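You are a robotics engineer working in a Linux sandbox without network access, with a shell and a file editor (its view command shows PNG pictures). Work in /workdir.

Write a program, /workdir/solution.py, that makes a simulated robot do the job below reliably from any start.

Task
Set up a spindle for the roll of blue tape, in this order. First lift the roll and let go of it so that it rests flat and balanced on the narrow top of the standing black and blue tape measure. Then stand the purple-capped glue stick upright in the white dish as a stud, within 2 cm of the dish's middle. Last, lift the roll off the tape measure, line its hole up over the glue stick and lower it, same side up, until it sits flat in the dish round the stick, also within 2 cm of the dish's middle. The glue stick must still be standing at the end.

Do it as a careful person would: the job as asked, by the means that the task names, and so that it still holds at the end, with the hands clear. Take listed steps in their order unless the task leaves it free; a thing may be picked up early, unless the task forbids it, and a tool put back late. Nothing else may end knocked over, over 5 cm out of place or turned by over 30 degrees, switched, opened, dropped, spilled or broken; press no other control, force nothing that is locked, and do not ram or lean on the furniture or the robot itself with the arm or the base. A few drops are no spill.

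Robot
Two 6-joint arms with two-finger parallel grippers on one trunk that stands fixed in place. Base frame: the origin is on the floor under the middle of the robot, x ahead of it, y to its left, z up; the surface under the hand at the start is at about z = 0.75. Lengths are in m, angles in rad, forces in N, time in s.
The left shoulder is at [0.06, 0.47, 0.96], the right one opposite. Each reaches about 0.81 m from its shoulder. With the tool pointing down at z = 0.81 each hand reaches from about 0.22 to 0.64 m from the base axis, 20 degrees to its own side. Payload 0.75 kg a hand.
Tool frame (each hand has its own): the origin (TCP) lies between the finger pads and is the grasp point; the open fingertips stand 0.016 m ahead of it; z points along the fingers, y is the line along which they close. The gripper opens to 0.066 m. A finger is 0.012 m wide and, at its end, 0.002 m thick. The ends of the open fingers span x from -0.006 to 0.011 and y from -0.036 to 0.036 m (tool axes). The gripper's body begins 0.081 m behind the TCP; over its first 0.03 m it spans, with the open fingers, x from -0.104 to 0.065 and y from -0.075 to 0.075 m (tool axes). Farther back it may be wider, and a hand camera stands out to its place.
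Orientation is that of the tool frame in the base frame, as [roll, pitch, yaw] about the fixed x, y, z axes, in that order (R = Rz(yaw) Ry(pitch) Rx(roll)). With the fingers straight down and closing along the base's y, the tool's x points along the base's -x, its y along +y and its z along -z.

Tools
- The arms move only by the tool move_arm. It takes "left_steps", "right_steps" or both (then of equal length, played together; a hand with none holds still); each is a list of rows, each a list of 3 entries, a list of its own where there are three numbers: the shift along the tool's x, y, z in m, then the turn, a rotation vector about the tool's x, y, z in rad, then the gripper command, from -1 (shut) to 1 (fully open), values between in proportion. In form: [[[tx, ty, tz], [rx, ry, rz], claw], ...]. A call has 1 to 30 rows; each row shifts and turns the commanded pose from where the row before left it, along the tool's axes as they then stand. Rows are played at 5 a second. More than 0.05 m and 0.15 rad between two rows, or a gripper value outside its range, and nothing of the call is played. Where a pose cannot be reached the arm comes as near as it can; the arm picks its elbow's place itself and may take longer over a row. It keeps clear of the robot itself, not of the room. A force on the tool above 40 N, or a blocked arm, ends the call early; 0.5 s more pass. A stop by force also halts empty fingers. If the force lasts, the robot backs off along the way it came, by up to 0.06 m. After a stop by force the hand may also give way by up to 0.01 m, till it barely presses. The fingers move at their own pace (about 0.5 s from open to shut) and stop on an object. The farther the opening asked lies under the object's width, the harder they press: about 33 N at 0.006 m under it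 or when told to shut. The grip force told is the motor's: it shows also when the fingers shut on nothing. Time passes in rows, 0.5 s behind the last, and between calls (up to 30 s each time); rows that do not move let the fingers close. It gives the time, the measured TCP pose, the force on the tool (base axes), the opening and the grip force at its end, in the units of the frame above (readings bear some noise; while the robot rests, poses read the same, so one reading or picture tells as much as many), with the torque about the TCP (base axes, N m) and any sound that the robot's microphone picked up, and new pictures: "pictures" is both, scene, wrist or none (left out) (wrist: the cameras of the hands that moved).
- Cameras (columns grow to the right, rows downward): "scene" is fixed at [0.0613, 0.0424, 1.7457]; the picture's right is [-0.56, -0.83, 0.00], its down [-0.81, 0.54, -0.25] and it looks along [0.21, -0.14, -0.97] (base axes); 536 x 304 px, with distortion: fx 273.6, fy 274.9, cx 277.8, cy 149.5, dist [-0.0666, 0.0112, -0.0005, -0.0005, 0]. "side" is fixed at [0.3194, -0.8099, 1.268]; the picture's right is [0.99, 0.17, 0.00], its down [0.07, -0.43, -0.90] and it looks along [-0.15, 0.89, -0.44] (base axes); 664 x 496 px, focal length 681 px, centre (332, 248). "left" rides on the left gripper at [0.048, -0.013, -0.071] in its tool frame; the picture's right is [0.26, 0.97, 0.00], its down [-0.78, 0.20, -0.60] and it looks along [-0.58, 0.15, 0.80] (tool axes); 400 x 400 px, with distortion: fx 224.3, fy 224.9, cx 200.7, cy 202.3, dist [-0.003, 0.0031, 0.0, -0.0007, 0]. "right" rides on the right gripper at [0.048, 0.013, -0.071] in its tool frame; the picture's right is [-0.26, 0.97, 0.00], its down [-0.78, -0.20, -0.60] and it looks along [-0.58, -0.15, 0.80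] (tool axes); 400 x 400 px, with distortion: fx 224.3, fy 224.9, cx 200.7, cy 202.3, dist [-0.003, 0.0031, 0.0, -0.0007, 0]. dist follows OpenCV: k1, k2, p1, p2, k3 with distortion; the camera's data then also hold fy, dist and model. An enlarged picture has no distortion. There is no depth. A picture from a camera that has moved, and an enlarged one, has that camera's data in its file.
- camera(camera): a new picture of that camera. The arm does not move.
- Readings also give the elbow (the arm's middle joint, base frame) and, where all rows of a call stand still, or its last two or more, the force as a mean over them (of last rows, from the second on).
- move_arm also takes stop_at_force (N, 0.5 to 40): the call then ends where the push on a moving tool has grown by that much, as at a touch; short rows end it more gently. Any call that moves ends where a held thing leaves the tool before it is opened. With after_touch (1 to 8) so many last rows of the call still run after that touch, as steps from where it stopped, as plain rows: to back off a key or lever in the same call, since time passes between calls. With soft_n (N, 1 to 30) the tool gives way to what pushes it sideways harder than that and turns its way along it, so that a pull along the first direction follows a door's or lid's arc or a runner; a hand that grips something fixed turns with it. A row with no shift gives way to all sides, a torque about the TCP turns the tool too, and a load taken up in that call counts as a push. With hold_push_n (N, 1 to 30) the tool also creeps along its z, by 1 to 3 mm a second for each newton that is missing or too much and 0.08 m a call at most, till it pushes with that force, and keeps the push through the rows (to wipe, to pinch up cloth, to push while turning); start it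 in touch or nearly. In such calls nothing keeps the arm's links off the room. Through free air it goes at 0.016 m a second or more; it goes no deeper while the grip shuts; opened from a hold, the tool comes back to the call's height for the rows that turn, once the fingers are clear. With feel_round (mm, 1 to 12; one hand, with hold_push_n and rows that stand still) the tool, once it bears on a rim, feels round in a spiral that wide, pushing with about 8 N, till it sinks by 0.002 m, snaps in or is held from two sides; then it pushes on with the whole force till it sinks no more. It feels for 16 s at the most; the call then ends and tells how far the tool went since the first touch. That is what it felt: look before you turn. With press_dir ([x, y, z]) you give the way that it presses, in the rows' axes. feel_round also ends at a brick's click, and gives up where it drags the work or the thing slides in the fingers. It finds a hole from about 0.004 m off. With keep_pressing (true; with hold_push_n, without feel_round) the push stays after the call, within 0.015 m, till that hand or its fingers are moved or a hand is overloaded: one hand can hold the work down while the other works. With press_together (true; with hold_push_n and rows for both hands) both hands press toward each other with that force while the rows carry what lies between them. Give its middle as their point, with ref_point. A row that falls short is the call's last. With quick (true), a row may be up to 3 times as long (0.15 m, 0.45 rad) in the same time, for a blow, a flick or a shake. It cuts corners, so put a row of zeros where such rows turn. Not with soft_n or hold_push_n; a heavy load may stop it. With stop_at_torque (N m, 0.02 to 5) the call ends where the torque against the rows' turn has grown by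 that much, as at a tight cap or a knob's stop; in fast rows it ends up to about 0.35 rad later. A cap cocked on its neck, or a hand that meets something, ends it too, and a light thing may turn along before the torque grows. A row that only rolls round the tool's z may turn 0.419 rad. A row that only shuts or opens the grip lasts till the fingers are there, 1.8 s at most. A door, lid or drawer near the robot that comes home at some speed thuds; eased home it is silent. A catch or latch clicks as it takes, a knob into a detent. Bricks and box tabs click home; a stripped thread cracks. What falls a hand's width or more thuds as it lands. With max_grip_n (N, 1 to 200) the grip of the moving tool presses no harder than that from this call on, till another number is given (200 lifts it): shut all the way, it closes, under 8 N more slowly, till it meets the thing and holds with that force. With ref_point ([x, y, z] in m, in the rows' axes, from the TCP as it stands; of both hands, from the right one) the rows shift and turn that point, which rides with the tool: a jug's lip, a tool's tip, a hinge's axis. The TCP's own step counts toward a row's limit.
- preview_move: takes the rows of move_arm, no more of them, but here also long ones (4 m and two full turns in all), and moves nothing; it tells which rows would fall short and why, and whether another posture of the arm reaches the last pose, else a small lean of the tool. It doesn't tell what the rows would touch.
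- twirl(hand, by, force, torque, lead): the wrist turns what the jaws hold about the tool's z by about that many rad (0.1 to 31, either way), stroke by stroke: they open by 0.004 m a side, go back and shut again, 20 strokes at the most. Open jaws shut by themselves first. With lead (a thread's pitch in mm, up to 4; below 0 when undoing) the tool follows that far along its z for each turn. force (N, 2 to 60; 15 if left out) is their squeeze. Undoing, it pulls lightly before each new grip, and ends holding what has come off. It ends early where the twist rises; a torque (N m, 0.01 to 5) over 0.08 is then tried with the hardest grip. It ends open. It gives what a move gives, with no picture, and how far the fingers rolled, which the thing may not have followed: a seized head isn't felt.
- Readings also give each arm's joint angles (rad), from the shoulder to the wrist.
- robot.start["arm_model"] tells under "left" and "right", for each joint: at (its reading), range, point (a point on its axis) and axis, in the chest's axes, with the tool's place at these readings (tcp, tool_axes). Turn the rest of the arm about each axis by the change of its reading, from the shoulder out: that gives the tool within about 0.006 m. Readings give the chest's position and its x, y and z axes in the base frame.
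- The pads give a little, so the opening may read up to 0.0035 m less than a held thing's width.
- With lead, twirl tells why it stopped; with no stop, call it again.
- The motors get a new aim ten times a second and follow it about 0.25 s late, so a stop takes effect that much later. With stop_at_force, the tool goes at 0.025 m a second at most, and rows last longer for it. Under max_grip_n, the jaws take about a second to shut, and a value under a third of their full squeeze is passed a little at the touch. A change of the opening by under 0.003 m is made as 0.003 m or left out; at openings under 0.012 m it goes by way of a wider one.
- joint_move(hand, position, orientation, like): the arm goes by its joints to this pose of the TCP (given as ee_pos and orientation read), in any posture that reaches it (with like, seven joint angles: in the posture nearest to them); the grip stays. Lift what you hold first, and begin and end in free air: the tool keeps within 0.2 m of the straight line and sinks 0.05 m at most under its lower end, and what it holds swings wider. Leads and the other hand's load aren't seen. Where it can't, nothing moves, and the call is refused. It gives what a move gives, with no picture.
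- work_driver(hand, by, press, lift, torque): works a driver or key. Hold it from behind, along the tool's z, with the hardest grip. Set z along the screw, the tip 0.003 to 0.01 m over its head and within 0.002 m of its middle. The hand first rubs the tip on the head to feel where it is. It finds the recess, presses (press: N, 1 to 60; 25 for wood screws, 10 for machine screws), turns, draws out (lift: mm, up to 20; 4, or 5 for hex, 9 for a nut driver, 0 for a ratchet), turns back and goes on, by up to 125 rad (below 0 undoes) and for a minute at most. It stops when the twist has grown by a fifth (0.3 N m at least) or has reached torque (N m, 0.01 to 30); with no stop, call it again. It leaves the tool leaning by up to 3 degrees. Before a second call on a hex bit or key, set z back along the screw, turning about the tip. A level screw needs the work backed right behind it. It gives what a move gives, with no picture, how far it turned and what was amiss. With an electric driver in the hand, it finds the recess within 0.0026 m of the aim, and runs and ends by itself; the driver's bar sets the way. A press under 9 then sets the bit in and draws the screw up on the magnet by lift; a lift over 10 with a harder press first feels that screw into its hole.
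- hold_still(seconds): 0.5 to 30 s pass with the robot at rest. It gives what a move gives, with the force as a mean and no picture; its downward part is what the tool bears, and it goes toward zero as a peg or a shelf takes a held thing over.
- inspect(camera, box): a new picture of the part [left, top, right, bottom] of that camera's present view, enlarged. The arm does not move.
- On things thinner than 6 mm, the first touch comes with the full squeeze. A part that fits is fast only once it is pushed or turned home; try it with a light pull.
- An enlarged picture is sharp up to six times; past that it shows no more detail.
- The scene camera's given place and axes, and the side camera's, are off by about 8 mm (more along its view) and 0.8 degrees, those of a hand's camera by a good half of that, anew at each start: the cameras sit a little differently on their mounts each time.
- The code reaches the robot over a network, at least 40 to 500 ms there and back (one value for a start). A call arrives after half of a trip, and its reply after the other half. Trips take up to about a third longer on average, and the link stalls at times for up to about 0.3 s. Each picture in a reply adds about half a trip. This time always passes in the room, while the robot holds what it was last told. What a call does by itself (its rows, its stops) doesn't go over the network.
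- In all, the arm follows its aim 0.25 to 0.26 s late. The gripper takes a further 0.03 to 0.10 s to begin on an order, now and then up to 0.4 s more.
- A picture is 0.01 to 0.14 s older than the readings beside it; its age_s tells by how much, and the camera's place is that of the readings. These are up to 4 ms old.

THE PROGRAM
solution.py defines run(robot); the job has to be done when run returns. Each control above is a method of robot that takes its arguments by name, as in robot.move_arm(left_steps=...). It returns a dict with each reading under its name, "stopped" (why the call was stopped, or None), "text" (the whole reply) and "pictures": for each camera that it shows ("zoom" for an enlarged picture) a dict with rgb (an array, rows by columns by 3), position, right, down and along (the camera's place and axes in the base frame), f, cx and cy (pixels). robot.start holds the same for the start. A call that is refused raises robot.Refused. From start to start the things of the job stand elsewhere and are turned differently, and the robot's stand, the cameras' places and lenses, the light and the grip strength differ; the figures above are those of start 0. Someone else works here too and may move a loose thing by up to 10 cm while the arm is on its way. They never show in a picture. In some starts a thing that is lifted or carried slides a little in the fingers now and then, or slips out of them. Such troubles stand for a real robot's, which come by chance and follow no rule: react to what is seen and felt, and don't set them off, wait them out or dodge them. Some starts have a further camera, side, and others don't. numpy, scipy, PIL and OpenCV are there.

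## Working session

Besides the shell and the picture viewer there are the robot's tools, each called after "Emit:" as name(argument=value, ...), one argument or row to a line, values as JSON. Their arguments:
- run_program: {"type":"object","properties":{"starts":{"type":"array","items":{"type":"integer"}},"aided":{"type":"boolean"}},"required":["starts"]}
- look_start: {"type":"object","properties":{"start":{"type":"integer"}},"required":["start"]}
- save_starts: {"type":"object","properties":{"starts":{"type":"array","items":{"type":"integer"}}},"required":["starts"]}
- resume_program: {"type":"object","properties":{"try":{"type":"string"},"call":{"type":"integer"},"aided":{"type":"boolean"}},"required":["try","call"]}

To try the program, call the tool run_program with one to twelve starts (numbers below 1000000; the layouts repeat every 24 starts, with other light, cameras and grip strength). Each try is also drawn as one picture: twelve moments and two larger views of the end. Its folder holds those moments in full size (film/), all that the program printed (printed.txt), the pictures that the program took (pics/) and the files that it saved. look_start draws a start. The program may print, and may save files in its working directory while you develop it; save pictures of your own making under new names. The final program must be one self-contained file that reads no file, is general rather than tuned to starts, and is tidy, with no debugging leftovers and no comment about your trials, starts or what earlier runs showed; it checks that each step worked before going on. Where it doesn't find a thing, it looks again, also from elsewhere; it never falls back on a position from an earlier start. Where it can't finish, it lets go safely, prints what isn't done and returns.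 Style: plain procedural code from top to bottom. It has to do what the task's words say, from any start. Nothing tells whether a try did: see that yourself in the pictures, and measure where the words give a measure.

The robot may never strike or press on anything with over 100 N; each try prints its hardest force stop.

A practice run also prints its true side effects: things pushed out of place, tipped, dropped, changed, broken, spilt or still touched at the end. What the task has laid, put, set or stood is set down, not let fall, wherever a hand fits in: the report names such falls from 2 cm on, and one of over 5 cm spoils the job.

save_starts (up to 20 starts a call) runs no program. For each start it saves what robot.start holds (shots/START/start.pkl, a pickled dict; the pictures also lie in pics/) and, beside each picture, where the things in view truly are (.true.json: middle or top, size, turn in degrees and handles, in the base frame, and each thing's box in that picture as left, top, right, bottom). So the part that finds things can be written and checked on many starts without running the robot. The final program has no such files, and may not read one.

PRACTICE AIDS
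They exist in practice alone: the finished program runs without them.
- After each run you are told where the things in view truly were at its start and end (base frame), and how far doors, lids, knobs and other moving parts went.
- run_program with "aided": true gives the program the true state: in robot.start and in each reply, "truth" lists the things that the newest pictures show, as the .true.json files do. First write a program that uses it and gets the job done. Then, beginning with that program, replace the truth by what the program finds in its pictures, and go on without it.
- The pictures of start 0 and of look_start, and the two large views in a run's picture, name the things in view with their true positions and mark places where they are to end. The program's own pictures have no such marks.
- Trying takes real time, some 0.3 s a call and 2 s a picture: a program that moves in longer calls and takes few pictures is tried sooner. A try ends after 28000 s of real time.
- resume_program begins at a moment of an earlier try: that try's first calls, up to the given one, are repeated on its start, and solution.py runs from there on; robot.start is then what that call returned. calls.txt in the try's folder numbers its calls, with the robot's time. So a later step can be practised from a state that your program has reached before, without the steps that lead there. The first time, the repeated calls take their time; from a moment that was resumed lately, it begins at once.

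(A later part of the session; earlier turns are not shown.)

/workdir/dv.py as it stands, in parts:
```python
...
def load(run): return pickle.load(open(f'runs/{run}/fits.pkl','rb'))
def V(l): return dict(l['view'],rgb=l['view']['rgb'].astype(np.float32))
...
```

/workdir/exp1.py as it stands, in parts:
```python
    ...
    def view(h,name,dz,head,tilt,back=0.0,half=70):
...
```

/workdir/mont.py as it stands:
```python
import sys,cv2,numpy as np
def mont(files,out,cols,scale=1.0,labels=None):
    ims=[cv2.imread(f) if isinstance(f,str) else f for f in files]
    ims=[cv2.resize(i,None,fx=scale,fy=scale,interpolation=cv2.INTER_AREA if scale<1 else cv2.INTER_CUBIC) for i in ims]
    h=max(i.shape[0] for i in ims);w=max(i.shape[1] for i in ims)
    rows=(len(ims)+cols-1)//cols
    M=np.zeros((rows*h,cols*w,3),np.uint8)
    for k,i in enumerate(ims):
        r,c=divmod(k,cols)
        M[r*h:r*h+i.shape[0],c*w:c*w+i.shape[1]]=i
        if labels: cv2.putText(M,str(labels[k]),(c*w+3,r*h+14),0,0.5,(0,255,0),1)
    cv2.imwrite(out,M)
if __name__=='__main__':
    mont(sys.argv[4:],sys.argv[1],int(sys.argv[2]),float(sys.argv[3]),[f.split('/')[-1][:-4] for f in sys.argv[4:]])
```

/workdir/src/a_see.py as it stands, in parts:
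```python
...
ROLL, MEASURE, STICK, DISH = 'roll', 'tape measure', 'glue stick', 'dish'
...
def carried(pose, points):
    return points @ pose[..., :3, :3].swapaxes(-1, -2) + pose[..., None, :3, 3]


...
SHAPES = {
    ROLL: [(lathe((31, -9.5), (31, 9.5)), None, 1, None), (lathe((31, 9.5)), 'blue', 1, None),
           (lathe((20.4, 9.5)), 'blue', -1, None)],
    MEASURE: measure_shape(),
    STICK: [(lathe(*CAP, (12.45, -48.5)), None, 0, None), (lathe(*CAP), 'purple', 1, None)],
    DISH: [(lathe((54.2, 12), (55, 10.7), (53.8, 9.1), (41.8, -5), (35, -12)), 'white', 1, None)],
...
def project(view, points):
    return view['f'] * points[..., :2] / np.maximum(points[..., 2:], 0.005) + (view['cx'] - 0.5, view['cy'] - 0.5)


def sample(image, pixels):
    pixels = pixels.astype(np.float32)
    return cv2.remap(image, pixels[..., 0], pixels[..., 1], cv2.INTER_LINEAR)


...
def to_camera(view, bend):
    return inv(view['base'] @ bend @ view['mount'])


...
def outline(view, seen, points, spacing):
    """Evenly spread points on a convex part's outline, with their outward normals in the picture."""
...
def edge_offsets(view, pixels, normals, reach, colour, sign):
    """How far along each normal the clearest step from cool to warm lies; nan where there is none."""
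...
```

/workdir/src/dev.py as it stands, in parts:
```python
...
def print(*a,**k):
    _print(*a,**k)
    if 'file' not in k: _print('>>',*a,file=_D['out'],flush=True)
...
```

```bash
cd /workdir && sed -n 1,420p src/b_act.py
```

```text
# ---------------------------------------------------------------- moving
# The arm lags behind its commands, so every move is reckoned from the latest reading.

def tool(w, hand):
    reading = w['reading']
    return frame(reading[f'{hand}_ee_pos'], Rotation.from_euler('xyz', reading[f'{hand}_orientation']).as_rotvec())


def holding(w, hand):
    return w['held'] is not None and w['hand'] == hand


def feel_grasp(w, hand):
    name = w['held']
    if holding(w, hand) and abs(w['reading'][f'{hand}_finger_gap'] - WIDTH[name]) > 0.008:
        w['held'] = None
        raise RuntimeError(f'the {name} is not in the fingers')


def move(w, hand, goal, pace=0.025):
    """Command the difference between the goal and the reading. Gives what is still left of it."""
    now = tool(w, hand)
    shift = goal[:3, 3] - now[:3, 3]
    turn = Rotation.from_matrix(now[:3, :3].T @ goal[:3, :3]).as_rotvec()
    count = min(30, 1 + int(max(norm(shift) / pace, norm(turn) / 0.1)))
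    rows = [[(shift @ (now @ frame(turn=turn * i / count))[:3, :3] / count).tolist(), (turn / count).tolist(),
             w['claw'][hand]] for i in range(count)]
    w['reading'] = w['robot'].move_arm(**{f'{hand}_steps': rows})
    feel_grasp(w, hand)
    return goal[:3, 3] - tool(w, hand)[:3, 3]


def creep(w, hand, goal, drop, pull):
    """One step down that also takes up a share of the sideways miss, the outward part of it by the wrist alone.
    False if it meets more than the joints' friction, which is learnt from the steps that go freely."""
    now = tool(w, hand)
    miss = pull * (goal - now)[:3, 3] * (1, 1, 0)
    swing = np.cross(outward(hand, now), UP) * (miss @ outward(hand, now)) / WRIST
    short = -move(w, hand, nudged(now, np.r_[miss - drop * UP, swing]), pace=0.006)[2]
    push = w['reading'][f'{hand}_wrist_force'][2]
    if drop > 0.003 and short < 0.25 * drop:
        w['friction'].append(push)
    return push < max(np.percentile(w['friction'], 75), w['friction'][-1]) + 3.5


def height_over(w, hand, goal):
    return tool(w, hand)[2, 3] - goal[2, 3]


def set_claw(w, hand, claw, squeeze=200):
    w['claw'][hand] = claw
    w['reading'] = w['robot'].move_arm(**{f'{hand}_steps': [[[0, 0, 0], [0, 0, 0], claw]] * 3}, max_grip_n=squeeze)
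    return w['reading'][f'{hand}_finger_gap']


def let_go(w, hand):
    """Ease the grip before opening, or the pads flick the thing away as they spring back."""
    w['held'] = None
    for claw, squeeze in ((-1, 12), (-1, 4), (1, 4)):
        set_claw(w, hand, claw, squeeze)


def safe_level(w, hand, pose):
    """The pose, raised if need be so that the hand and its load clear everything on the table."""
    points = np.r_[HAND, body(w['held'], w['grasp'])] if holding(w, hand) else HAND
    return raised(pose, max(0, TABLE + 0.125 - carried(pose, points)[:, 2].min()))


def rise(w, hand):
    """Go straight up to the safe level. Till the friction of shoulder and elbow has turned round, the wrist alone
    follows and swings the hand inward, so the first steps are short and aim outward."""
    start = tool(w, hand)
    height, stuck = safe_level(w, hand, start)[2, 3] - start[2, 3], 1.0
    for _ in range(45):
        risen = height_over(w, hand, start)
        if risen > height - 0.008:
            return
        step = 0.0025 if risen < 0.017 < height - 0.008 else min(0.02, height - risen)
        creep(w, hand, frame(0.5 * step * stuck * outward(hand, start)) @ start, -step, pull=0.8)
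        stuck = np.clip(1 - (height_over(w, hand, start) - risen) / step, 0, 1)
    raise RuntimeError(f'the {hand} arm does not rise')


def outward(hand, pose):
    return frame(turn=bearing(hand, pose) * UP)[:3, 0]


def bearing(hand, pose):
    """The direction from a hand's shoulder to a pose."""
    return np.arctan2(*(pose[:2, 3] - SHOULDER[hand][:2])[::-1])


def twist(hand, pose):
    """How far a tool pose is turned on the wrist."""
    return np.angle(complex(pose[1, 1], -pose[0, 1]) / np.exp(1j * bearing(hand, pose)))


def wrist(pose):
    return pose[:3, 3] - WRIST * pose[:3, 2]


def within_reach(hand, pose):
    """The pose, drawn toward the shoulder if need be."""
    arm = wrist(pose) - SHOULDER[hand]
    beyond = max(0, 1 - np.sqrt(0.6 ** 2 - arm[2] ** 2) / norm(arm[:2]))
    return frame(-beyond * arm * (1, 1, 0)) @ pose


def travel(w, hand, goal):
    """Go to a pose at or above the safe level; a long turn goes by way of the straight wrist."""
    rise(w, hand)
    now, way = tool(w, hand), [goal]
    if abs(twist(hand, goal) - twist(hand, now)) > 1.8:
        way = [nudged(pose, np.r_[0, 0, 0, -twist(hand, pose) * UP]) for pose in (now, goal)] + way
    for pose in way:
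        pose = within_reach(hand, safe_level(w, hand, pose))
        for _ in range(4):
            if norm(move(w, hand, pose)) < 0.02:
                break
        else:
            raise RuntimeError(f'the {hand} arm does not get where it should')


def park_others(w, busy=None):
    for hand, shoulder in SHOULDER.items():
        goal = frame((0.3, 0.5 * np.sign(shoulder[1]), 1.03), (0, np.pi, 0))
        if hand != busy and norm(tool(w, hand)[:3, 3] - goal[:3, 3]) > 0.04:
            travel(w, hand, goal)


# ---------------------------------------------------------------- looking

def snap(w, camera, points=None, margin=0.015):
    """A view without distortion: all that the camera sees, or enlarged round the given points."""
    lens = w['robot'].start['pictures'][camera]
    on_hand = camera in SHOULDER
    view = dict(lens, base=tool(w, camera) if on_hand else camera_pose(lens), mount=w['mount'].get(camera, EYE))
    whole = np.array(lens['rgb'].shape[1::-1])
    middle = half = whole / 2
    if points is not None:
        points = carried(to_camera(view, w['bend'].get(camera, EYE)), points)
        pixels = project(view, points)
        size = np.ptp(pixels, axis=0) / 2 + margin * lens['f'] / max(points[:, 2].mean(), 0.01)
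        half = half * np.clip((size / half).max(), 1 / 6, 1)
        middle = np.clip((pixels.min(0) + pixels.max(0)) / 2, half, whole - half)
    box = np.round(np.r_[middle - half, middle + half]).astype(int).tolist()
    picture = w['robot'].inspect(camera=camera, box=box)['pictures']['zoom']
    rgb = picture['rgb'].astype(np.float32)
    view.update(picture, rgb=rgb, free=np.pad(np.ones_like(rgb[2:-2, 2:-2, 0], np.uint8), 2))
    if on_hand:
        view['base'] = camera_pose(picture) @ inv(w['given mount'][camera])
        for side in (-1, 1):
            points = carried(inv(view['mount']), finger(side, w['reading'][f'{camera}_finger_gap'], 0, 0.06))
            view['free'] = without(view['free'], silhouette(view, points), 4)
    return view


def look(w, camera, points=None, margin=0.015):
    """Like snap, with what the hand's load hides marked too."""
    view = snap(w, camera, points, margin)
    if holding(w, camera):
        cover(view, w['held'], inv(view['mount']) @ w['grasp'])
    return view


def look_out(w, hand, across):
    """Hold a hand camera over the table, this far to the hand's own side."""
    park_others(w, hand)
    travel(w, hand, frame((0.28, across * np.sign(SHOULDER[hand][1]), 1.03), (0, np.pi + 0.25, 0)))


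def calibrate(w, hand):
    """Find the hand camera's true place on the hand from the fingertips, seen against the bare table."""
    best, best_share = None, 0.7
    for across, claw in grid((0.3, 0.2, 0.4, 0.1), (1, 0.2)).tolist():
        look_out(w, hand, across)
        gap = set_claw(w, hand, claw)
        shape = [(finger(side, gap, 0, 0.02), 'dark', 1, None) for side in (-1, 1)]
        shape += [(finger(side, gap, 0.018, 0.05), None, 0, None) for side in (-1, 1)]
        view = snap(w, hand, carried(tool(w, hand), np.r_[shape[0][0], shape[1][0]]), 0.008)
        view.update(base=EYE, free=np.ones_like(view['free']))
        belief, share = fit(view, shape, (EYE, EYE, spread(shift=(10, 10, 10), turn=(2, 2, 2))))
        if share > best_share:
            best, best_share = belief, share
        if share > 0.88:
            break
    if not best:
        raise RuntimeError(f'the {hand} fingertips cannot be made out')
    w['mount'][hand], w['bend'][hand] = inv(best[1]) @ w['given mount'][hand], EYE
    set_claw(w, hand, 1)


def resting_poses(name):
    """The ways in which a thing may lie, in groups that differ only by a turn about the vertical."""
    turns = [frame(turn=turn * UP) for turn in np.arange(0, 2 * np.pi, 0.3)]
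    upright = frame((TABLE + HALF_HEIGHT[name]) * UP)
    if name == MEASURE:
        return [turns @ upright]
    if name == STICK:
        return [[upright], turns @ frame((TABLE + WIDTH[name] / 2) * UP, (0, np.pi / 2, 0))]
    return [[upright], [raised(upright, MEASURE_TOP - TABLE)]] if name == ROLL else [[upright]]


def first_belief(w, camera, name, pose):
    """A belief from a rough pose. Round things tell nothing of the bend about the vertical, so it stays in doubt."""
    bend = w['bend'].get(camera, EYE)
    if name in WIDTH and DISH in w['pose'] and apart(pose, w['pose'][DISH]) < 0.045 and pose[2, 3] < MEASURE_TOP:
        pose = raised(pose, DISH_FLOOR - TABLE)
    lean = 2 if pose[2, 3] > MEASURE_TOP else 0.3
    doubt = (8, 0) if camera not in SHOULDER else (8, 2.5) if bend is EYE else (6, 1.5)
    covariance = spread(doubt, (10, 10, 0.5), (lean, lean, 10 if name == MEASURE or fallen(pose) else 0))
    if camera in SHOULDER:
        covariance[3:6, 3:6] += np.outer(*[0.05 * tool(w, camera)[2, :3]] * 2)
    return bend, pose, covariance


def search(w, camera, view, name, spots):
    """Look for a thing in a view and check the candidates in enlarged ones. Gives a belief, or None."""
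    bend, best, best_share = w['bend'].get(camera, EYE), None, GOOD_FIT - 0.04
    for rests in resting_poses(name):
        shape = shape_of(name, rests[0])
        for rough in candidates(view, bend, shape, rests, spots) if best_share < 0.85 else ():
            close = look(w, camera, body(name, rough), 0.03)
            near = rough[:2, 3] + grid(*[np.arange(-0.04, 0.041, 0.003)] * 2)
            for pose in candidates(close, bend, shape, rests, near):
                belief, share = fit(close, shape, first_belief(w, camera, name, pose), anywhere=True)
                if share > best_share + 0.04:
                    best, best_share = belief, share
            if best_share > 0.7:
                break
    if best:
        w['pose'][name] = best[1]
    return best


def survey(w):
    """Find all things that lie on the table: from the fixed cameras, and what these miss from the hands."""
    spots = grid(np.arange(0.15, 0.65, 0.005), np.arange(-0.65, 0.65, 0.005))
    names = [name for name in (DISH, STICK, ROLL, MEASURE) if name != w['held']]
    missing = list(names)
    lookouts = [(camera, None) for camera in ('scene', 'side') if camera in w['robot'].start['pictures']]
    for camera, across in lookouts + [(hand, across) for across in (0.1, 0.35) for hand in SHOULDER]:
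        if across:
            look_out(w, camera, across)
        else:
            park_others(w)
        view = look(w, camera)
        if camera == 'scene':
            w['overview'] = view
        for name in names:
            if name == MEASURE and name in w['pose'] and ROLL in names and w['pose'][ROLL][2, 3] > MEASURE_TOP:
                w['pose'][name] = moved_to(w['pose'][name], w['pose'][ROLL])
            elif not search(w, camera, view, name, spots):
                continue
            missing = [other for other in missing if other != name]
            if name == ROLL:
                cover(view, name, to_camera(view, w['bend'].get(camera, EYE)) @ w['pose'][name])
        if not missing:
            return
    raise RuntimeError(f'the {missing[0]} is not to be found')


def locate(w, hand, name):
    """Find a thing near its last known place with the hand camera. Gives a belief, or None."""
    spots = w['pose'][name][:2, 3] + grid(*[np.arange(-0.14, 0.14, 0.004)] * 2)
    belief = search(w, hand, look(w, hand), name, spots)
    if belief:
        w['bend'][hand], w['looked from'] = belief[0], tool(w, hand)
    return belief


def follow(w, hand, name, belief):
    """Update a belief from where the hand is now, if the picture shows the thing. Also gives the fit's share."""
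    bend, pose, covariance = belief
    way = norm(tool(w, hand)[:3, 3] - w['looked from'][:3, 3])
    belief = bend, pose, covariance + spread((0.5 + 10 * way, 0.15 + 3 * way))
    better, share = fit(look(w, hand, body(name, pose)), shape_of(name, pose), belief, least=18)
    if share > GOOD_FIT:
        belief = better
    w['bend'][hand], w['pose'][name], w['looked from'] = belief[0], belief[1], tool(w, hand)
    return belief, share


def check_grasp(w, hand):
    """Measure how the held thing sits in the fingers. False if the picture does not show it clearly."""
    name = w['held']
    view = snap(w, hand, body(name, tool(w, hand) @ w['bend'][hand] @ w['grasp']), 0.01)
    belief, share = fit(dict(view, base=EYE), SHAPES[name], (EYE, w['grasp'], spread(shift=(4, 0.5, 4), turn=(1, 8, 0))))
    if share > GOOD_FIT:
        w['grasp'] = belief[1]
    return share > GOOD_FIT


def confirm(w, hand, names, place):
    """Measure the things that should now stand one round the other at this place."""
    poses = {name: moved_to(w['pose'][name], place) for name in names}
    view = snap(w, hand, np.concatenate([body(name, pose) for name, pose in poses.items()]))
    for name, pose in poses.items():
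        belief, share = fit(view, SHAPES[name], (w['bend'][hand], pose, spread((1, 0.3), (6, 6, 3), (4, 4, 0))))
        if share < GOOD_FIT:
            raise RuntimeError(f'the {name} is not where it should be')
        w['pose'][name] = belief[1]
        cover(view, name, to_camera(view, belief[0]) @ belief[1])


# ---------------------------------------------------------------- planning

HAND = np.concatenate([finger(side, 0.066, *np.arange(0, 0.09, 0.01)) for side in (-1, 1)] + [
    grid(np.linspace(-0.104, 0.065, 12), np.linspace(-0.075, 0.075, 11), [-0.081]),
    grid([0.03, 0.05, 0.07], np.linspace(-0.035, 0.035, 5), [-0.06])])


def planned_grasp(name, lean):
    """How a thing is to sit in the fingers so that they lean outward by `lean` when it is upright."""
    along = 0.015 if lean > np.pi / 4 else 0
    return frame((0.001, 0, 0.01), (0, np.pi + lean, 0)) @ frame(-along * UP)


def tool_for(place, heading, grasp):
    """The tool pose that holds a thing with its middle at the place and its axis along the place's."""
    pose = frame(turn=heading * UP) @ frame(turn=(0, np.pi, 0))
    axis = pose[:3, :3] @ grasp[:3, 2]
    turn = np.cross(axis, place[:3, 2])
    pose = frame(turn=turn * np.arctan2(norm(turn), axis @ place[:3, 2]) / max(norm(turn), 1e-9)) @ pose
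    pose[:3, 3] = place[:3, 3] - pose[:3, :3] @ grasp[:3, 3]
    return pose


def best_heading(w, hand, name, grasp, place):
    """The cost and the heading of the easiest way for a hand to hold a thing at this place."""
    others = [body(other, pose)[::2] for other, pose in w['pose'].items()
              if other not in (name, w['held']) and apart(pose, place) > 0.025]
    obstacles = np.concatenate(others + [[(0, 0, 0)]])
    headings = bearing(hand, place) + np.radians(np.arange(-90, 91, 10))
    options = []
    for heading in [np.arctan2(place[1, 2], place[0, 2])] if fallen(place) else headings:
        pose = tool_for(place, heading, grasp)
        stretch = [norm(wrist(pose) + height * UP - SHOULDER[hand]) for height in (0, TABLE + 0.19 - pose[2, 3])]
        strain = np.interp(stretch, (0, 0.2, 0.22, 0.55, 0.58, 2), (40, 1, 0, 0, 0.9, 300)).max()
        points = carried(pose, HAND)
        room = np.maximum(cdist(points[:, :2], obstacles[:, :2]), points[:, 2:] - obstacles[:, 2]).min()
        off_platform = (points[:, ::2] - PLATFORM_EDGE).max(1).min()
        crowding = 150 * max(0, 0.02 - room) + 300 * max(0, 0.008 - off_platform)
        options.append((abs(twist(hand, pose)) + strain + crowding, heading))
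    return min(options)


def best_plan(w, name, target):
    """The cost, hand and grasp for carrying a thing to the target in one go."""
    options = []
    for hand in SHOULDER:
        for lean in np.radians((60, 65, 70) if fallen(w['pose'][name]) else np.arange(0, 26, 5)):
            grasp = planned_grasp(name, lean)
            cost = sum(best_heading(w, hand, name, grasp, place)[0] for place in (w['pose'][name], target))
            options.append((cost + 2 * lean, hand, grasp))
    return min(options, key=lambda option: option[0])


def relay_spot(w, name):
    """A bare place on the table that both hands reach."""
    view = w['overview']
    spots = grid(np.arange(0.27, 0.45, 0.02), np.arange(-0.12, 0.13, 0.02), [TABLE])
    patch = lathe(*[(radius, 0) for radius in range(5, 56, 5)])
    wood = sample(warmth(view['rgb']), project(view, carried(to_camera(view, EYE), spots[:, None] + patch)))
    clutter = np.median(wood) - np.percentile(wood, 1, axis=1)
    room = cdist(spots[:, :2], [pose[:2, 3] for other, pose in w['pose'].items() if other != name]).min(1)
    stretch = cdist(spots[:, :2], [shoulder[:2] for shoulder in SHOULDER.values()]).max(1)
    cost = 3 * np.maximum(clutter, 0.3) + 20 * np.maximum(0.15 - room, 0) + 10 * np.maximum(stretch - 0.54, 0)
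    return frame(spots[cost.argmin()] + HALF_HEIGHT[name] * UP)


def seat(w, name, base):
    """Where a thing is to rest on its base. The roll lies level a little toward the tape measure's slider."""
    pose = w['pose'][base]
    if base == MEASURE:
        return frame((*pose[:2, 3] + 0.0017 * pose[:2, 0], MEASURE_TOP + HALF_HEIGHT[name]))
    return frame((*pose[:2, 3], DISH_FLOOR + HALF_HEIGHT[name]))


def in_place(w, name, base, slack):
    pose, place = w['pose'][name], seat(w, name, base)
    return w['held'] != name and apart(pose, place) < slack and abs(pose - place)[2, 3] < 0.011 and tilt(pose) < 8


def progress(w):
    """How many of the steps the survey bears out."""
    if not in_place(w, STICK, DISH, 0.04):
        return int(in_place(w, ROLL, MEASURE, 0.04))
    return 2 + in_place(w, ROLL, STICK, 0.04)


# ---------------------------------------------------------------- handling

def sink(w, hand, goal, height):
    """Go down through free air to this height over the goal."""
    for _ in range(12):
        left = height_over(w, hand, goal) - height
        if left < 0.003:
            return
        if norm(move(w, hand, raised(goal, height + max(0, left - 0.02)), pace=0.01)) > 0.03:
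            break
    raise RuntimeError(f'the {hand} arm does not get where it should')


def line_up(w, hand, goal, entry):
    """Sink in short steps till the hand is right over the goal, staying above the height `entry`."""
    for _ in range(10):
        miss = (goal - tool(w, hand))[:2, 3]
        if norm(miss) < 0.0015 and abs(miss @ goal[:2, 1]) < 0.0006:
            return
        if height_over(w, hand, goal) < entry + 0.004:
            break
        creep(w, hand, goal, 0.0015, pull=0.8)
    if norm(miss) > 0.003 or abs(miss @ goal[:2, 1]) > 0.0013:
        raise RuntimeError('the hand does not line up')


def lower(w, hand, goal, height, pull):
```

```bash
cd /workdir && sed -n 421,1000p src/b_act.py
```

```text
    """Creep down to this height over the goal, in ever shorter steps. False if the hand meets something before."""
    aim = height_over(w, hand, goal)
    while (now := height_over(w, hand, goal)) > height + 0.0007:
        drop = min(now - height, 0.012 if now > 0.018 else 0.0035 if abs(now) > 0.005 else 0.002)
        aim -= drop
        if aim < now - 0.045 or not creep(w, hand, goal, drop, pull):
            return False
    return True


def approach(w, name, target):
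    """Bring the best hand for the carry over a thing, wherever it now lies. Gives hand, grasp and belief."""
    for _ in range(3):
        expected = w['pose'][name]
        cost, hand, grasp = best_plan(w, name, target)
        if cost > 3:
            cost, hand, grasp = best_plan(w, name, relay_spot(w, name))
        _p(f'>> {name} by {hand} cost {cost:.2f} lean {180 - tilt(grasp):.0f}')
        park_others(w, hand)
        heading = best_heading(w, hand, name, grasp, expected)[1]
        travel(w, hand, raised(tool_for(expected, heading, grasp), 0.125))
        belief = locate(w, hand, name)
        if not belief:
            break
        if apart(belief[1], expected) < 0.035 and belief[1][:3, 2] @ expected[:3, 2] > 0.8:
            return hand, grasp, belief
    raise RuntimeError(f'the {name} is not where it was')


def pick(w, name, target):
    hand, grasp, belief = approach(w, name, target)
    heading = best_heading(w, hand, name, grasp, belief[1])[1]
    entry = 0.055 if name == STICK and not fallen(belief[1]) else 0.016

    def goal():
        return tool_for(w['pose'][name], heading, grasp) @ inv(w['bend'][hand])

    for height in (0.04, 0.018):
        sink(w, hand, goal(), entry + height)
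        belief, share = follow(w, hand, name, belief)
        if share < GOOD_FIT:
            raise RuntimeError(f'the {name} is not where it was')
    line_up(w, hand, goal(), entry)
    if not lower(w, hand, goal(), 0, pull=0.3) and height_over(w, hand, goal()) > 0.004:
        raise RuntimeError(f'the fingers do not pass the {name}')
    set_claw(w, hand, -1)
    w['held'], w['hand'], w['grasp'] = name, hand, inv(tool(w, hand) @ belief[0]) @ belief[1]
    feel_grasp(w, hand)
    check_grasp(w, hand)
    rise(w, hand)
    check_grasp(w, hand)


def viewpoint(w, hand, pose, point, spot):
    """The tool pose, shifted so that its camera sees the point at this spot of its picture."""
    camera = pose @ w['bend'][hand] @ w['mount'][hand]
    ray = camera[:3, :3] @ (*spot, 1)
    return frame(point - camera[:3, 3] - ray * (point[2] - camera[2, 3]) / ray[2]) @ pose


def size_up(w, hand, base, above):
    """Measure the base past the load, from both sides of the pose above it. Gives a belief."""
    expected, belief = w['pose'][base], None
    across, up = (0.2, 0.4) if base == DISH else (0.55, 0.55)
    for side, height in ((-1, 0.05), (1, 0), (-1, 0), (1, 0.1), (-1, 0)):
        sight = carried(w['pose'][base], SHAPES[base][1 if base == STICK else 0][0]).mean(0)
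        travel(w, hand, viewpoint(w, hand, raised(safe_level(w, hand, above), height), sight, (side * across, -up)))
        if belief:
            belief, share = follow(w, hand, base, belief)
            if share > GOOD_FIT:
                return belief
        check_grasp(w, hand)
        belief = locate(w, hand, base) or belief
        if belief and (apart(belief[1], expected) > 0.06 or fallen(belief[1])):
            break
    raise RuntimeError(f'the {base} is not where it was')


def put(w, base):
    """Set the held thing down on its base, or with no base on a relay spot."""
    name, hand = w['held'], w['hand']
    place = seat(w, name, base) if base else relay_spot(w, name)
    heading = best_heading(w, hand, name, w['grasp'], place)[1]
    entry = 2 * HALF_HEIGHT[STICK] if base == STICK else 0.002

    def goal():
        return tool_for(seat(w, name, base) if base else place, heading, w['grasp']) @ inv(w['bend'][hand])

    belief = size_up(w, hand, base, raised(goal(), entry + 0.06)) if base else None
    travel(w, hand, raised(goal(), entry + 0.06))
    sighted = not base
    for height in (0.05, 0.035, 0.022, 0.012):
        sink(w, hand, goal(), entry + height)
        check_grasp(w, hand)
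        if base:
            belief, share = follow(w, hand, base, belief)
            sighted = share > GOOD_FIT or (sighted and base == STICK)
    if not sighted:
        raise RuntimeError(f'the {base} is not where it was')
    if base:
        line_up(w, hand, goal(), entry)
    if base == MEASURE and lower(w, hand, goal(), 0.006, pull=0.7):
        belief = follow(w, hand, base, belief)[0]
    last = 0.001 if base else -0.012
    if base == STICK:
        last = max(last, 2 * HALF_HEIGHT[STICK] - HALF_HEIGHT[ROLL] - STICK_ROOM - w['grasp'][2, 3])
    touched = not lower(w, hand, goal(), last, pull=0.6)
    if not (base or touched) or height_over(w, hand, goal()) > 0.011:
        raise RuntimeError(f'the {name} does not come to rest where it should')
    if touched:
        creep(w, hand, goal(), -0.004, pull=0)
    for _ in range(6):
        if base == MEASURE and apart(goal(), tool(w, hand)) > 0.0007:
            creep(w, hand, goal(), 0, pull=0.7)
    _p(f'>> touch {touched} at {1000 * height_over(w, hand, goal()):.1f}')
    w['pose'][name] = tool(w, hand) @ w['bend'][hand] @ w['grasp']
    let_go(w, hand)
    rise(w, hand)
    confirm(w, hand, {DISH: (STICK, DISH), STICK: (STICK, ROLL, DISH)}.get(base, (name,)), w['pose'][name])
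    _p(f">> {name} put on {base}: off {1000 * (w['pose'][name] - (seat(w, name, base) if base else place))[:3, 3]} mm, tilt {tilt(w['pose'][name]):.1f}")


def transfer(w, name, base):
    """Carry a thing to its base, or to a relay spot if the hand does not reach there. True if it is on its base.
    A thing that rests only a little askew is set down afresh once."""
    if w['held'] is None:
        pick(w, name, seat(w, name, base))
    direct = w['held'] == name and best_heading(w, w['hand'], name, w['grasp'], seat(w, name, base))[0] < 3
    put(w, base if direct and tilt(w['grasp']) > 135 else None)
    if not in_place(w, name, base, 0.008 if base == DISH else 0.012):
        return False
    if tilt(w['pose'][name]) > 4.5 and base not in w['set afresh']:
        w['set afresh'].add(base)
        return False
    return base != STICK or in_place(w, name, DISH, 0.016)


def attempt(w, action, *arguments):
    """Do something that may go wrong. Gives its result, or None after saying what went wrong."""
    try:
        return action(w, *arguments)
    except (RuntimeError, w['robot'].Refused) as trouble:
        print(f'Setback: {trouble}.')
        for hand in SHOULDER:
            if w['claw'][hand] < 1 and not holding(w, hand):
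                set_claw(w, hand, 1)


def work(w):
    """Look at the table and go on with the first step that is still open. True once none is left."""
    for hand in SHOULDER:
        if hand not in w['bend']:
            calibrate(w, hand)
    survey(w)
    if progress(w) < w['done']:
        print('DEMOTED', w['done'], progress(w))
    w['done'] = min(w['done'], progress(w))
    if w['done'] == len(STEPS):
        return True
    w['done'] += transfer(w, *STEPS[w['done']])
    return False


def run(robot):
    w = dict(robot=robot, reading=robot.start, claw=dict.fromkeys(SHOULDER, 1), bend={}, pose={}, held=None,
             friction=[6.0], done=0)
    w['set afresh'] = set()
    w['given mount'] = {hand: inv(tool(w, hand)) @ camera_pose(robot.start['pictures'][hand]) for hand in SHOULDER}
    w['mount'] = dict(w['given mount'])
    for _ in range(18):
        if attempt(w, work):
            print('The spindle is set up.')
            return
    for _ in range(3):
        if w['held']:
            attempt(w, put, None)
    attempt(w, park_others)
    for name, base in STEPS[w['done']:]:
        print(f'Not done: putting the {name} on the {base}.')
```

View /workdir/v/a.png

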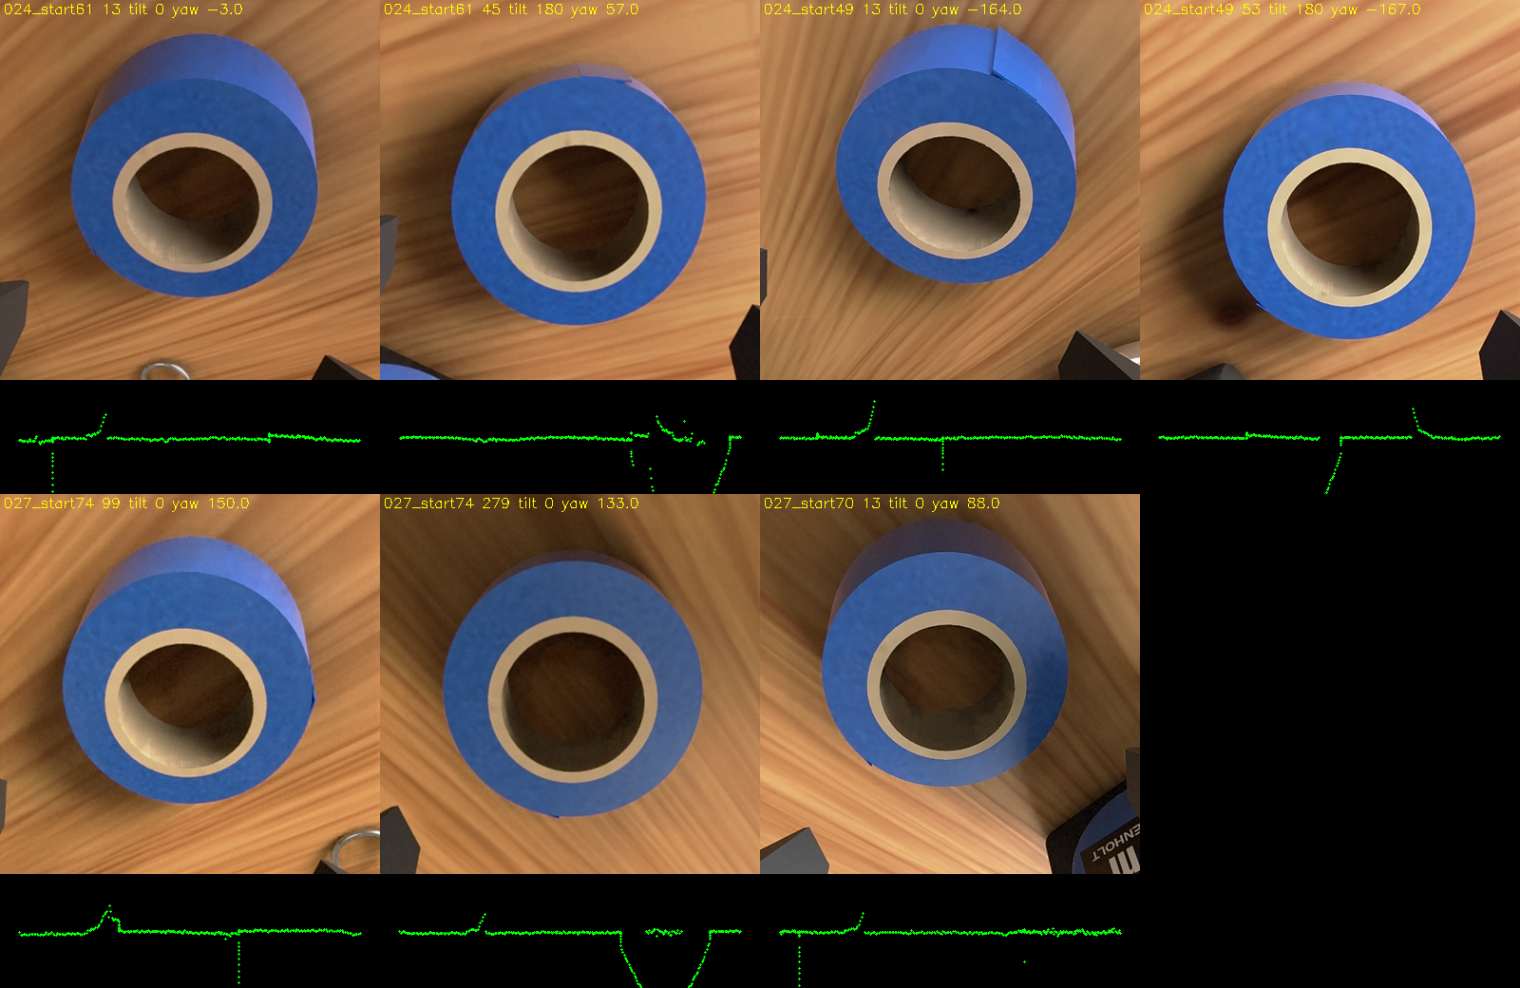

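```bash
cd /workdir && cat flap.py && cat src/dev.py && cat dv.py && cat sumup.py && ls runs | tail -15
```

```text
exec(open('dv.py').read())
def profile(view,belief):
    seen=to_camera(view,belief[0])@belief[1];mm=.001*view['f']/seen[2,3]
    spots,normals=outline(view,seen,lathe((31,-9.5),(31,9.5),corners=360),0.5*mm)
    px=project(view,carried(seen,spots))
    off=edge_offsets(view,px,normals,max(3,2*mm),'blue',1)
    off[sample(view['free'],px[None])[0]==0]=np.nan
    scale=.001*view['f']/carried(seen,spots)[:,2]
    return np.degrees(np.arctan2(spots[:,1],spots[:,0])),off/scale
if __name__=='__main__':
    ims=[]
    for run in ('024_start61','024_start49','027_start74','027_start70'):
        L=load(run)
        c=[l for l in L if l['name']==ROLL and l['who'] in('follow',) and l['share']>.8 and l['post'][1][2,3]<.77]
        for l in c[:1]+c[2:3]:
            v=V(l);a,r=profile(v,l['post']);t=l['truth']['insulating tape']
            im=draw(v,SHAPES[ROLL],l['post'],f"{run} {l['k']} tilt {t['tilt']} yaw {t['yaw']}")
            g=np.zeros((120,400,3),np.uint8)
            for x,y in zip(a,r):
                if y==y: cv2.circle(g,(int(20+(x-t['yaw']+180)%360),int(60-30*y)),1,(0,255,0),-1)
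            ims.append(np.r_[(255*(v['rgb'][...,::-1]/255)**.7).astype(np.uint8),g]);cv2.putText(ims[-1],f"{run} {l['k']} tilt {t['tilt']} yaw {t['yaw']}",(3,14),0,.5,(0,255,255),1)
    mont(ims,'v/a.png',4,.95)


# ======================= development wrapper (not part of the final program)
import pickle as _pk, traceback as _tb, sys as _sys, time as _time
np.set_printoptions(precision=1, suppress=True, linewidth=200)
_TN={ROLL:'insulating tape',MEASURE:'tape measure',STICK:'glue stick',DISH:'trinket dish'}
_D=dict(truth={},log=[],n=0,out=open('dev.txt','w'),calls=0,w=None)
def _p(*a): print(*a,file=_D['out'],flush=True)
_print=print
def print(*a,**k):
    _print(*a,**k)
    if 'file' not in k: _print('>>',*a,file=_D['out'],flush=True)
class _Spy:
    def __init__(s,r): s.r=r; s.start=r.start; s.Refused=r.Refused; s.note(r.start)
    def note(s,o):
        t=o.get('truth')
        if isinstance(t,dict): t=t.get('things')
        for x in t or []: _D['truth'][x['name']]=dict(x,call=_D['calls'])
    def __getattr__(s,k):
        def f(**a):
            _D['calls']+=1
            o=getattr(s.r,k)(**a); s.note(o)
            if o.get('stopped'): _p('   STOPPED',o['stopped'],'|',o['text'][:200].replace('\n',' '))
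            elif 'sound' in o.get('text','').lower(): _p('   SOUND',[l for l in o['text'].split('\n') if 'sound' in l.lower()])
            return o
        return f
def _tr(name):
    t=_D['truth'].get(_TN.get(name))
    return '' if not t else f"T[{t['call']}] {np.array(t['centre'])*1e3} tilt {t.get('tilt')} yaw {t.get('yaw')}"
def _rv(T): return np.degrees(Rotation.from_matrix(T[:3,:3]).as_rotvec())
_fit=fit
def _draw(view,shape,b,label):
    im=(255*(view['rgb'][...,::-1]/255)**.7).astype(np.uint8).copy()
    im[view['free']==0]=(im[view['free']==0]*.7+(40,0,0)).astype(np.uint8)
    seen=to_camera(view,b[0])@b[1];mm=.001*view['f']/max(seen[2,3],.05)
    try:
        sp,n,e=match_outlines(view,shape,seen,max(3,.5*mm),1.5*mm);u=project(view,carried(seen,sp));r=((u-e)*n).sum(1)
        for a,x in zip(u,r): cv2.circle(im,tuple(np.round(a).astype(int).tolist()),1,(0,255,0) if abs(x)<.3*mm+.5 else (0,0,255),-1)
    except Exception as ex: label+=' ERR'
    cv2.putText(im,label,(3,14),0,.5,(0,255,255),1);return im
def _note(view,shape,belief,b,q,who):
    name=next((n for n in SHAPES if SHAPES[n] is shape),STICK if shape is FALLEN_STICK else 'other');k=_D['n'];_D['n']+=1
    cv2.imwrite(f'd{k:03}.jpg',_draw(view,shape,b,f'{k} {who} {name} {q:.2f}'))
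    _D['log'].append(dict(k=k,who=who,name=name,shape=shape if name=='other' or shape is FALLEN_STICK else None,view=dict(view,rgb=view['rgb'].astype(np.uint8)),prior=belief,post=b,share=q,truth=dict(_D['truth']),call=_D['calls']))
    rel=inv(view['base']@b[0])@b[1];rel0=inv(view['base']@belief[0])@belief[1]
    _p(f"  fit{k} c{_D['calls']} {who} {name} q={q:.2f} pose {b[1][:3,3]*1e3} tilt {tilt(b[1]):.1f} rel {rel[:3,3]*1e3} d {(rel-rel0)[:3,3]*1e3} bend {b[0][:3,3]*1e3} {_rv(b[0])} {_tr(name)}")
def fit(view,shape,belief,*a,**k):
    b,q=_fit(view,shape,belief,*a,**k);who=_sys._getframe(1).f_code.co_name
    _note(view,shape,belief,b,q,who)
    return b,q
_move=move
def move(w,hand,goal,*a,**k):
    _D['w']=w;r=_move(w,hand,goal,*a,**k);T=tool(w,hand);o=goal[:2,3]-SHOULDER[hand][:2];H=frame(turn=np.arctan2(o[1],o[0])*UP)[:3,:3]
    fr=_sys._getframe(1);who=fr.f_code.co_name
    if who=='creep': who=fr.f_back.f_code.co_name;short=T[2,3]-goal[2,3];goal=fr.f_locals['goal'];who+=f' short {short*1e3:.1f}'
    _p(f"c{_D['calls']} t{w['reading']['clock']:.0f} {who} {hand[0]} at {T[:3,3]*1e3} err {H.T@(T[:3,3]-goal[:3,3])*1e3} rot {H.T@_rv(T@inv(goal))} gap {w['reading'][hand+'_finger_gap']*1e3:.1f} F {H.T@w['reading'][hand+'_wrist_force']}")
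    if _WATCH and w['held'] and who.startswith(('lower','put')) and T[2,3]-goal[2,3]<.004:
        v=snap(w,hand);t=_D['truth'].get(_TN[w['held']]);e=(tool(w,hand)@w['bend'][hand]@w['grasp'])[:3,3]
        _D.setdefault('watch',[]).append(dict(view=dict(v,rgb=v['rgb'].astype(np.uint8)),bend=w['bend'][hand],grasp=w['grasp'],pose=dict(w['pose']),truth=dict(_D['truth']),call=_D['calls'],held=w['held'],height=T[2,3]-goal[2,3]))
        _p('      W',w['held'],'est',e*1e3,' '.join(n[:4]+str(np.array(_D['truth'][_TN[n]]['centre'])*1e3)+str(_D['truth'][_TN[n]].get('tilt')) for n in SHAPES if _TN[n] in _D['truth'] and _D['truth'][_TN[n]]['call']==_D['calls']))
    return r
_WATCH=False
_run=run
def run(robot):
    t0=_time.process_time()
    try: _run(_Spy(robot))
    except Exception:
        _print('EXC',_tb.format_exc().strip().split('\n')[-1],[f.name for f in _tb.extract_tb(_sys.exc_info()[2])][2:]);_p(_tb.format_exc())
    finally:
        _pk.dump(_D['log'],open('fits.pkl','wb'));_pk.dump(_D.get('watch',[]),open('watch.pkl','wb'));_print('calls',_D['calls'],'fits',_D['n'],'cpu',round(_time.process_time()-t0))
# offline helpers
import sys,pickle,time,glob
exec(open('src/a_see.py').read())
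np.set_printoptions(precision=1,suppress=True,linewidth=200)
from mont import mont
def load(run): return pickle.load(open(f'runs/{run}/fits.pkl','rb'))
def V(l): return dict(l['view'],rgb=l['view']['rgb'].astype(np.float32))
def draw(view,shape,b,label):
    im=(255*(view['rgb'][...,::-1]/255)**.7).astype(np.uint8).copy()
    im[view['free']==0]=(im[view['free']==0]*.7+(40,0,0)).astype(np.uint8)
    seen=to_camera(view,b[0])@b[1];mm=.001*view['f']/max(seen[2,3],.05)
    sp,n,e=match_outlines(view,shape,seen,max(3,.5*mm),1.5*mm);u=project(view,carried(seen,sp));r=((u-e)*n).sum(1)
    for a,x in zip(u,r): cv2.circle(im,tuple(np.round(a).astype(int).tolist()),1,(0,255,0) if abs(x)<.3*mm+.5 else (0,0,255),-1)
    cv2.putText(im,label,(3,30),0,.5,(0,255,255),1);return im
import sys,glob,re
for f in sorted(glob.glob(sys.argv[1]+'/dev.txt')):
    t=open(f).read();o=[]
    for l in t.split('\n'):
        if 'left the tool' in l: o.append('SLIP')
        if not l.startswith('>>'): continue
        if m:=re.match(r'>> (\w).* by (\w)\w+ cost (\S+) lean (\d+)',l): o.append(f'| {m[1]}{m[2].upper()}{m[4]}')
        elif m:=re.match(r'>> touch (\w)\w+ at (\S+)',l): o.append(m[1]+m[2])
        elif m:=re.match(r'>> .* put on (\w).*off \[(.*)\] mm, tilt (\S+)',l):
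            v=[float(x) for x in m[2].split()];o.append(f'{m[1]}:{(v[0]**2+v[1]**2)**.5:.1f}mm/{m[3]}')
        elif 'spindle' not in l: o.append('['+l[3:].replace('Setback: ','')+']')
    print(f.split('/')[1],' '.join(o))
024_start66
024_start67
024_start68
025_start61
026_start61
027_start49
027_start59
027_start61
027_start68
027_start69
027_start70
027_start71
027_start72
027_start73
027_start74
```

```bash
cd /workdir && python3 sumup.py 'runs/0[12]*' | grep SLIP | cut -c1-260; echo; python3 sumup.py 'runs/0[12]*' | wc -l; ls runs/027_start70 | head -20; cat runs/027_start70/calls.txt | tail -3
```

```text
013_start2 | rL20 [touch at -1.9] t:1.1mm/0.5 | gR0 [touch at 1.8] d:1.7mm/0.6 | rL5 [touch at -1.6] N:2.3mm/0.4 | rR0 [touch at 0.3] [Trying again: the glue stick is not where it should be.] | rR0 [touch at -2.2] N:1.7mm/0.3 | rL10 [touch at -1.9] t:1.3mm/0.1
014_start12 | rR5 [touch at 0.1] N:2.6mm/0.1 | rL5 SLIP [the roll is not in the fingers.] | rL5 [touch at -1.5] t:0.7mm/2.5 | gR0 [touch at 0.6] d:0.6mm/0.4 | rL5 [touch at 0.7] N:0.9mm/0.6 | rR10 [touch at -0.4] g:1.9mm/0.2
023_start48 | rL10 [the roll is not where it was.] | rL0 F0.4 t:1.5mm/2.2 | gR0 F1.1 d:2.7mm/1.3 | rL5 T-0.9 N:1.2mm/0.7 | rR0 SLIP [the roll is not in the fingers.] | rR0 F4.7 g:0.5mm/0.7
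023_start49 | rL25 [the tape measure is not where it was.] [the tape measure is not where it was.] [the tape measure is not where it was.] [the tape measure is not where it was.] [the tape measure is not where it was.] SLIP [the roll is not in the fingers.] | 
024_start68 | rL0 [the tape measure is not where it was.] SLIP [the roll is not in the fingers.] | rL5 F0.1 t:1.3mm/0.3 | gR25 F1.4 d:0.7mm/0.8 | rL0 F6.1 g:1.6mm/0.3

66
calls.txt
d000.jpg
d001.jpg
d002.jpg
d003.jpg
d004.jpg
d005.jpg
d006.jpg
d007.jpg
d008.jpg
d009.jpg
d010.jpg
d011.jpg
d012.jpg
d013.jpg
d014.jpg
d015.jpg
d016.jpg
d017.jpg
d018.jpg
300 308.1 s inspect
301 308.4 s inspect
302 309.1 s inspect
```

```bash
cd /workdir && cat > wind.py <<'EOF'
exec(open('dv.py').read())
import os
def heights(view,belief):
    seen=to_camera(view,belief[0])@belief[1];mm=.001*view['f']/seen[2,3]
    spots,normals=outline(view,seen,SHAPES[ROLL][0][0],0.5*mm)
    px=project(view,carried(seen,spots))
    h=edge_offsets(view,px,normals,max(3,2*mm),'blue',1)/mm
    h[sample(view['free'],px[None])[0]==0]=np.nan
    return h
out=[]
for d in sorted(glob.glob('runs/0[12]*/fits.pkl')):
    run=d.split('/')[1]
    if int(run[:3])<13: continue
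    try: L=load(run)
    except Exception as e: continue
    for l in L:
        if l['name']==ROLL and l['share']>.55 and l['who'] in('follow','search','check_grasp','confirm') and 'insulating tape' in l['truth']:
            v=V(l)
            if l['who']=='search' and (to_camera(v,l['post'][0])@l['post'][1])[2,3]>.35: continue
            try: h=heights(v,l['post'])
            except Exception as e: print(run,l['k'],e);continue
            out.append(dict(run=run,k=l['k'],who=l['who'],call=l['call'],tilt=l['truth']['insulating tape']['tilt'],z=l['truth']['insulating tape']['centre'][2],h=h,share=l['share']))
pickle.dump(out,open('wind.pkl','wb'));print(len(out))
EOF
python3 wind.py; python3 - <<'EOF'
import pickle,numpy as np
o=pickle.load(open('/workdir/wind.pkl','rb'))
np.set_printoptions(precision=2,suppress=True,linewidth=200)
def s(h):
    h=np.clip(h,0,1.3);return np.nansum((h-np.roll(h,2))**3)
for who in('search','follow','check_grasp','confirm'):
    for fl in (0,1):
        v=np.array([s(x['h']) for x in o if x['who']==who and (x['tilt']>90)==fl])
        if len(v): print(who,fl,len(v),np.percentile(v,[0,1,5,25,50,75,95,99,100]))
EOF
```

```text
1882
search 0 173 [-5.71 -1.47 -0.44  0.14  0.57  1.74  3.64  4.34  5.51]
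search 1 22 [-4.43 -3.98 -2.25 -1.53 -0.41  0.    0.09  1.43  1.79]
follow 0 317 [-5.25 -2.62 -0.3   0.18  0.45  1.99  4.07  5.51  8.3 ]
follow 1 41 [-3.37 -3.35 -3.32 -1.3  -0.69 -0.27  0.97  2.    2.42]
check_grasp 0 1041 [-5.91 -3.14 -1.34 -0.    0.16  1.8   3.8   6.24 12.01]
check_grasp 1 126 [-6.52 -6.25 -4.39 -1.12 -0.27  0.    2.73  4.23  4.5 ]
confirm 0 142 [-3.72 -2.82 -0.47  0.01  0.46  2.03  4.14  5.57  6.74]
confirm 1 20 [-4.38 -4.16 -3.31 -1.3  -0.8  -0.52 -0.24 -0.23 -0.22]
```

```bash
cd /workdir && python3 - <<'EOF'
import pickle,numpy as np
np.set_printoptions(precision=3,suppress=True,linewidth=200)
s=pickle.load(open('shots/0/start.pkl','rb'))
m=s['arm_model']['left']
print(m if not isinstance(m,dict) else '\n'.join(f'{k}: {v}' for k,v in m.items()))
EOF
cat src/probe2.py; cat ed.py
```

```text
at: [0.97302, 0.62867, 0.0, 0.79587, -0.00087, 1.73311, 0.97145]
range: [[-3.05433, 3.05433], [-1.81514, 1.22173], [0.0, 0.0], [0.03491, 3.10669], [-3.05433, 3.05433], [-1.8326, 2.19911], [-3.05433, 3.05433]]
point: [[0.06, 0.47, -0.0481], [0.06, 0.47, 0.0], [0.06, 0.47, 0.0], [0.1864, 0.2844, 0.2076], [0.2977, 0.1208, 0.2368], [0.3534, 0.039, 0.2514], [0.3525, 0.0405, 0.1466]]
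axis: [[0.0, 0.0, -1.0], [0.8266, 0.5628, 0.0], [0.0, 0.0, 0.0], [0.8266, 0.5628, 0.0], [-0.5567, 0.8178, -0.1458], [0.8265, 0.5629, 0.0009], [0.0083, -0.0138, 0.9999]]
slides: [False, False, False, False, False, False, False]
tcp: [0.3518, 0.0418, 0.0516]
tool_axes: [[-1.0, 0.0007, 0.0075], [0.0008, 0.9999, 0.0138], [-0.0075, 0.0138, -0.9999]]

np.set_printoptions(precision=1, suppress=True, linewidth=200)
def run(robot):
    w = dict(robot=robot, reading=robot.start, claw=dict(left=1,right=1), bend={}, pose={}, held=None, friction=[6.0], done=0)
    hand='left'
    def show(tag):
        o=robot.camera(camera='left');t=o.get('truth');t=t.get('things') if isinstance(t,dict) else t
        print(tag,tool(w,hand)[:3,3]*1e3,round(w['reading']['left_finger_gap']*1e3,1),w['reading']['left_grasp_force'],[(np.round(np.array(x['centre'])*1e3).tolist(),x.get('tilt')) for x in t if x['name'] in('insulating tape',)])
    show('held')
    for f in (16,8,4,2,1):
        w['reading']=robot.move_arm(left_steps=[[[0,0,0],[0,0,0],-1]]*3,max_grip_n=f);show(f'grip {f}')
    w['reading']=robot.move_arm(left_steps=[[[0,0,0],[0,0,0],1]]*3);show('open')
import re
def rd(f): return open('src/'+f).read()
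def wr(f,s): open('src/'+f,'w').write(s)
def setfn(s,name,new):
    """replace top-level function"""
    m=re.search(r'^def '+name+r'\(.*?(?=^\S|\Z)',s,flags=re.S|re.M)
    i=s.index('def '+name+'(');
    m=re.compile(r'\n\n\n(?=\S)|\n\Z').search(s,i)
    return s[:i]+new.strip('\n')+s[m.start():] if new else s[:i]+s[m.end():]
def rep(s,a,b):
    assert s.count(a)==1,(s.count(a),a)
    return s.replace(a,b)
```

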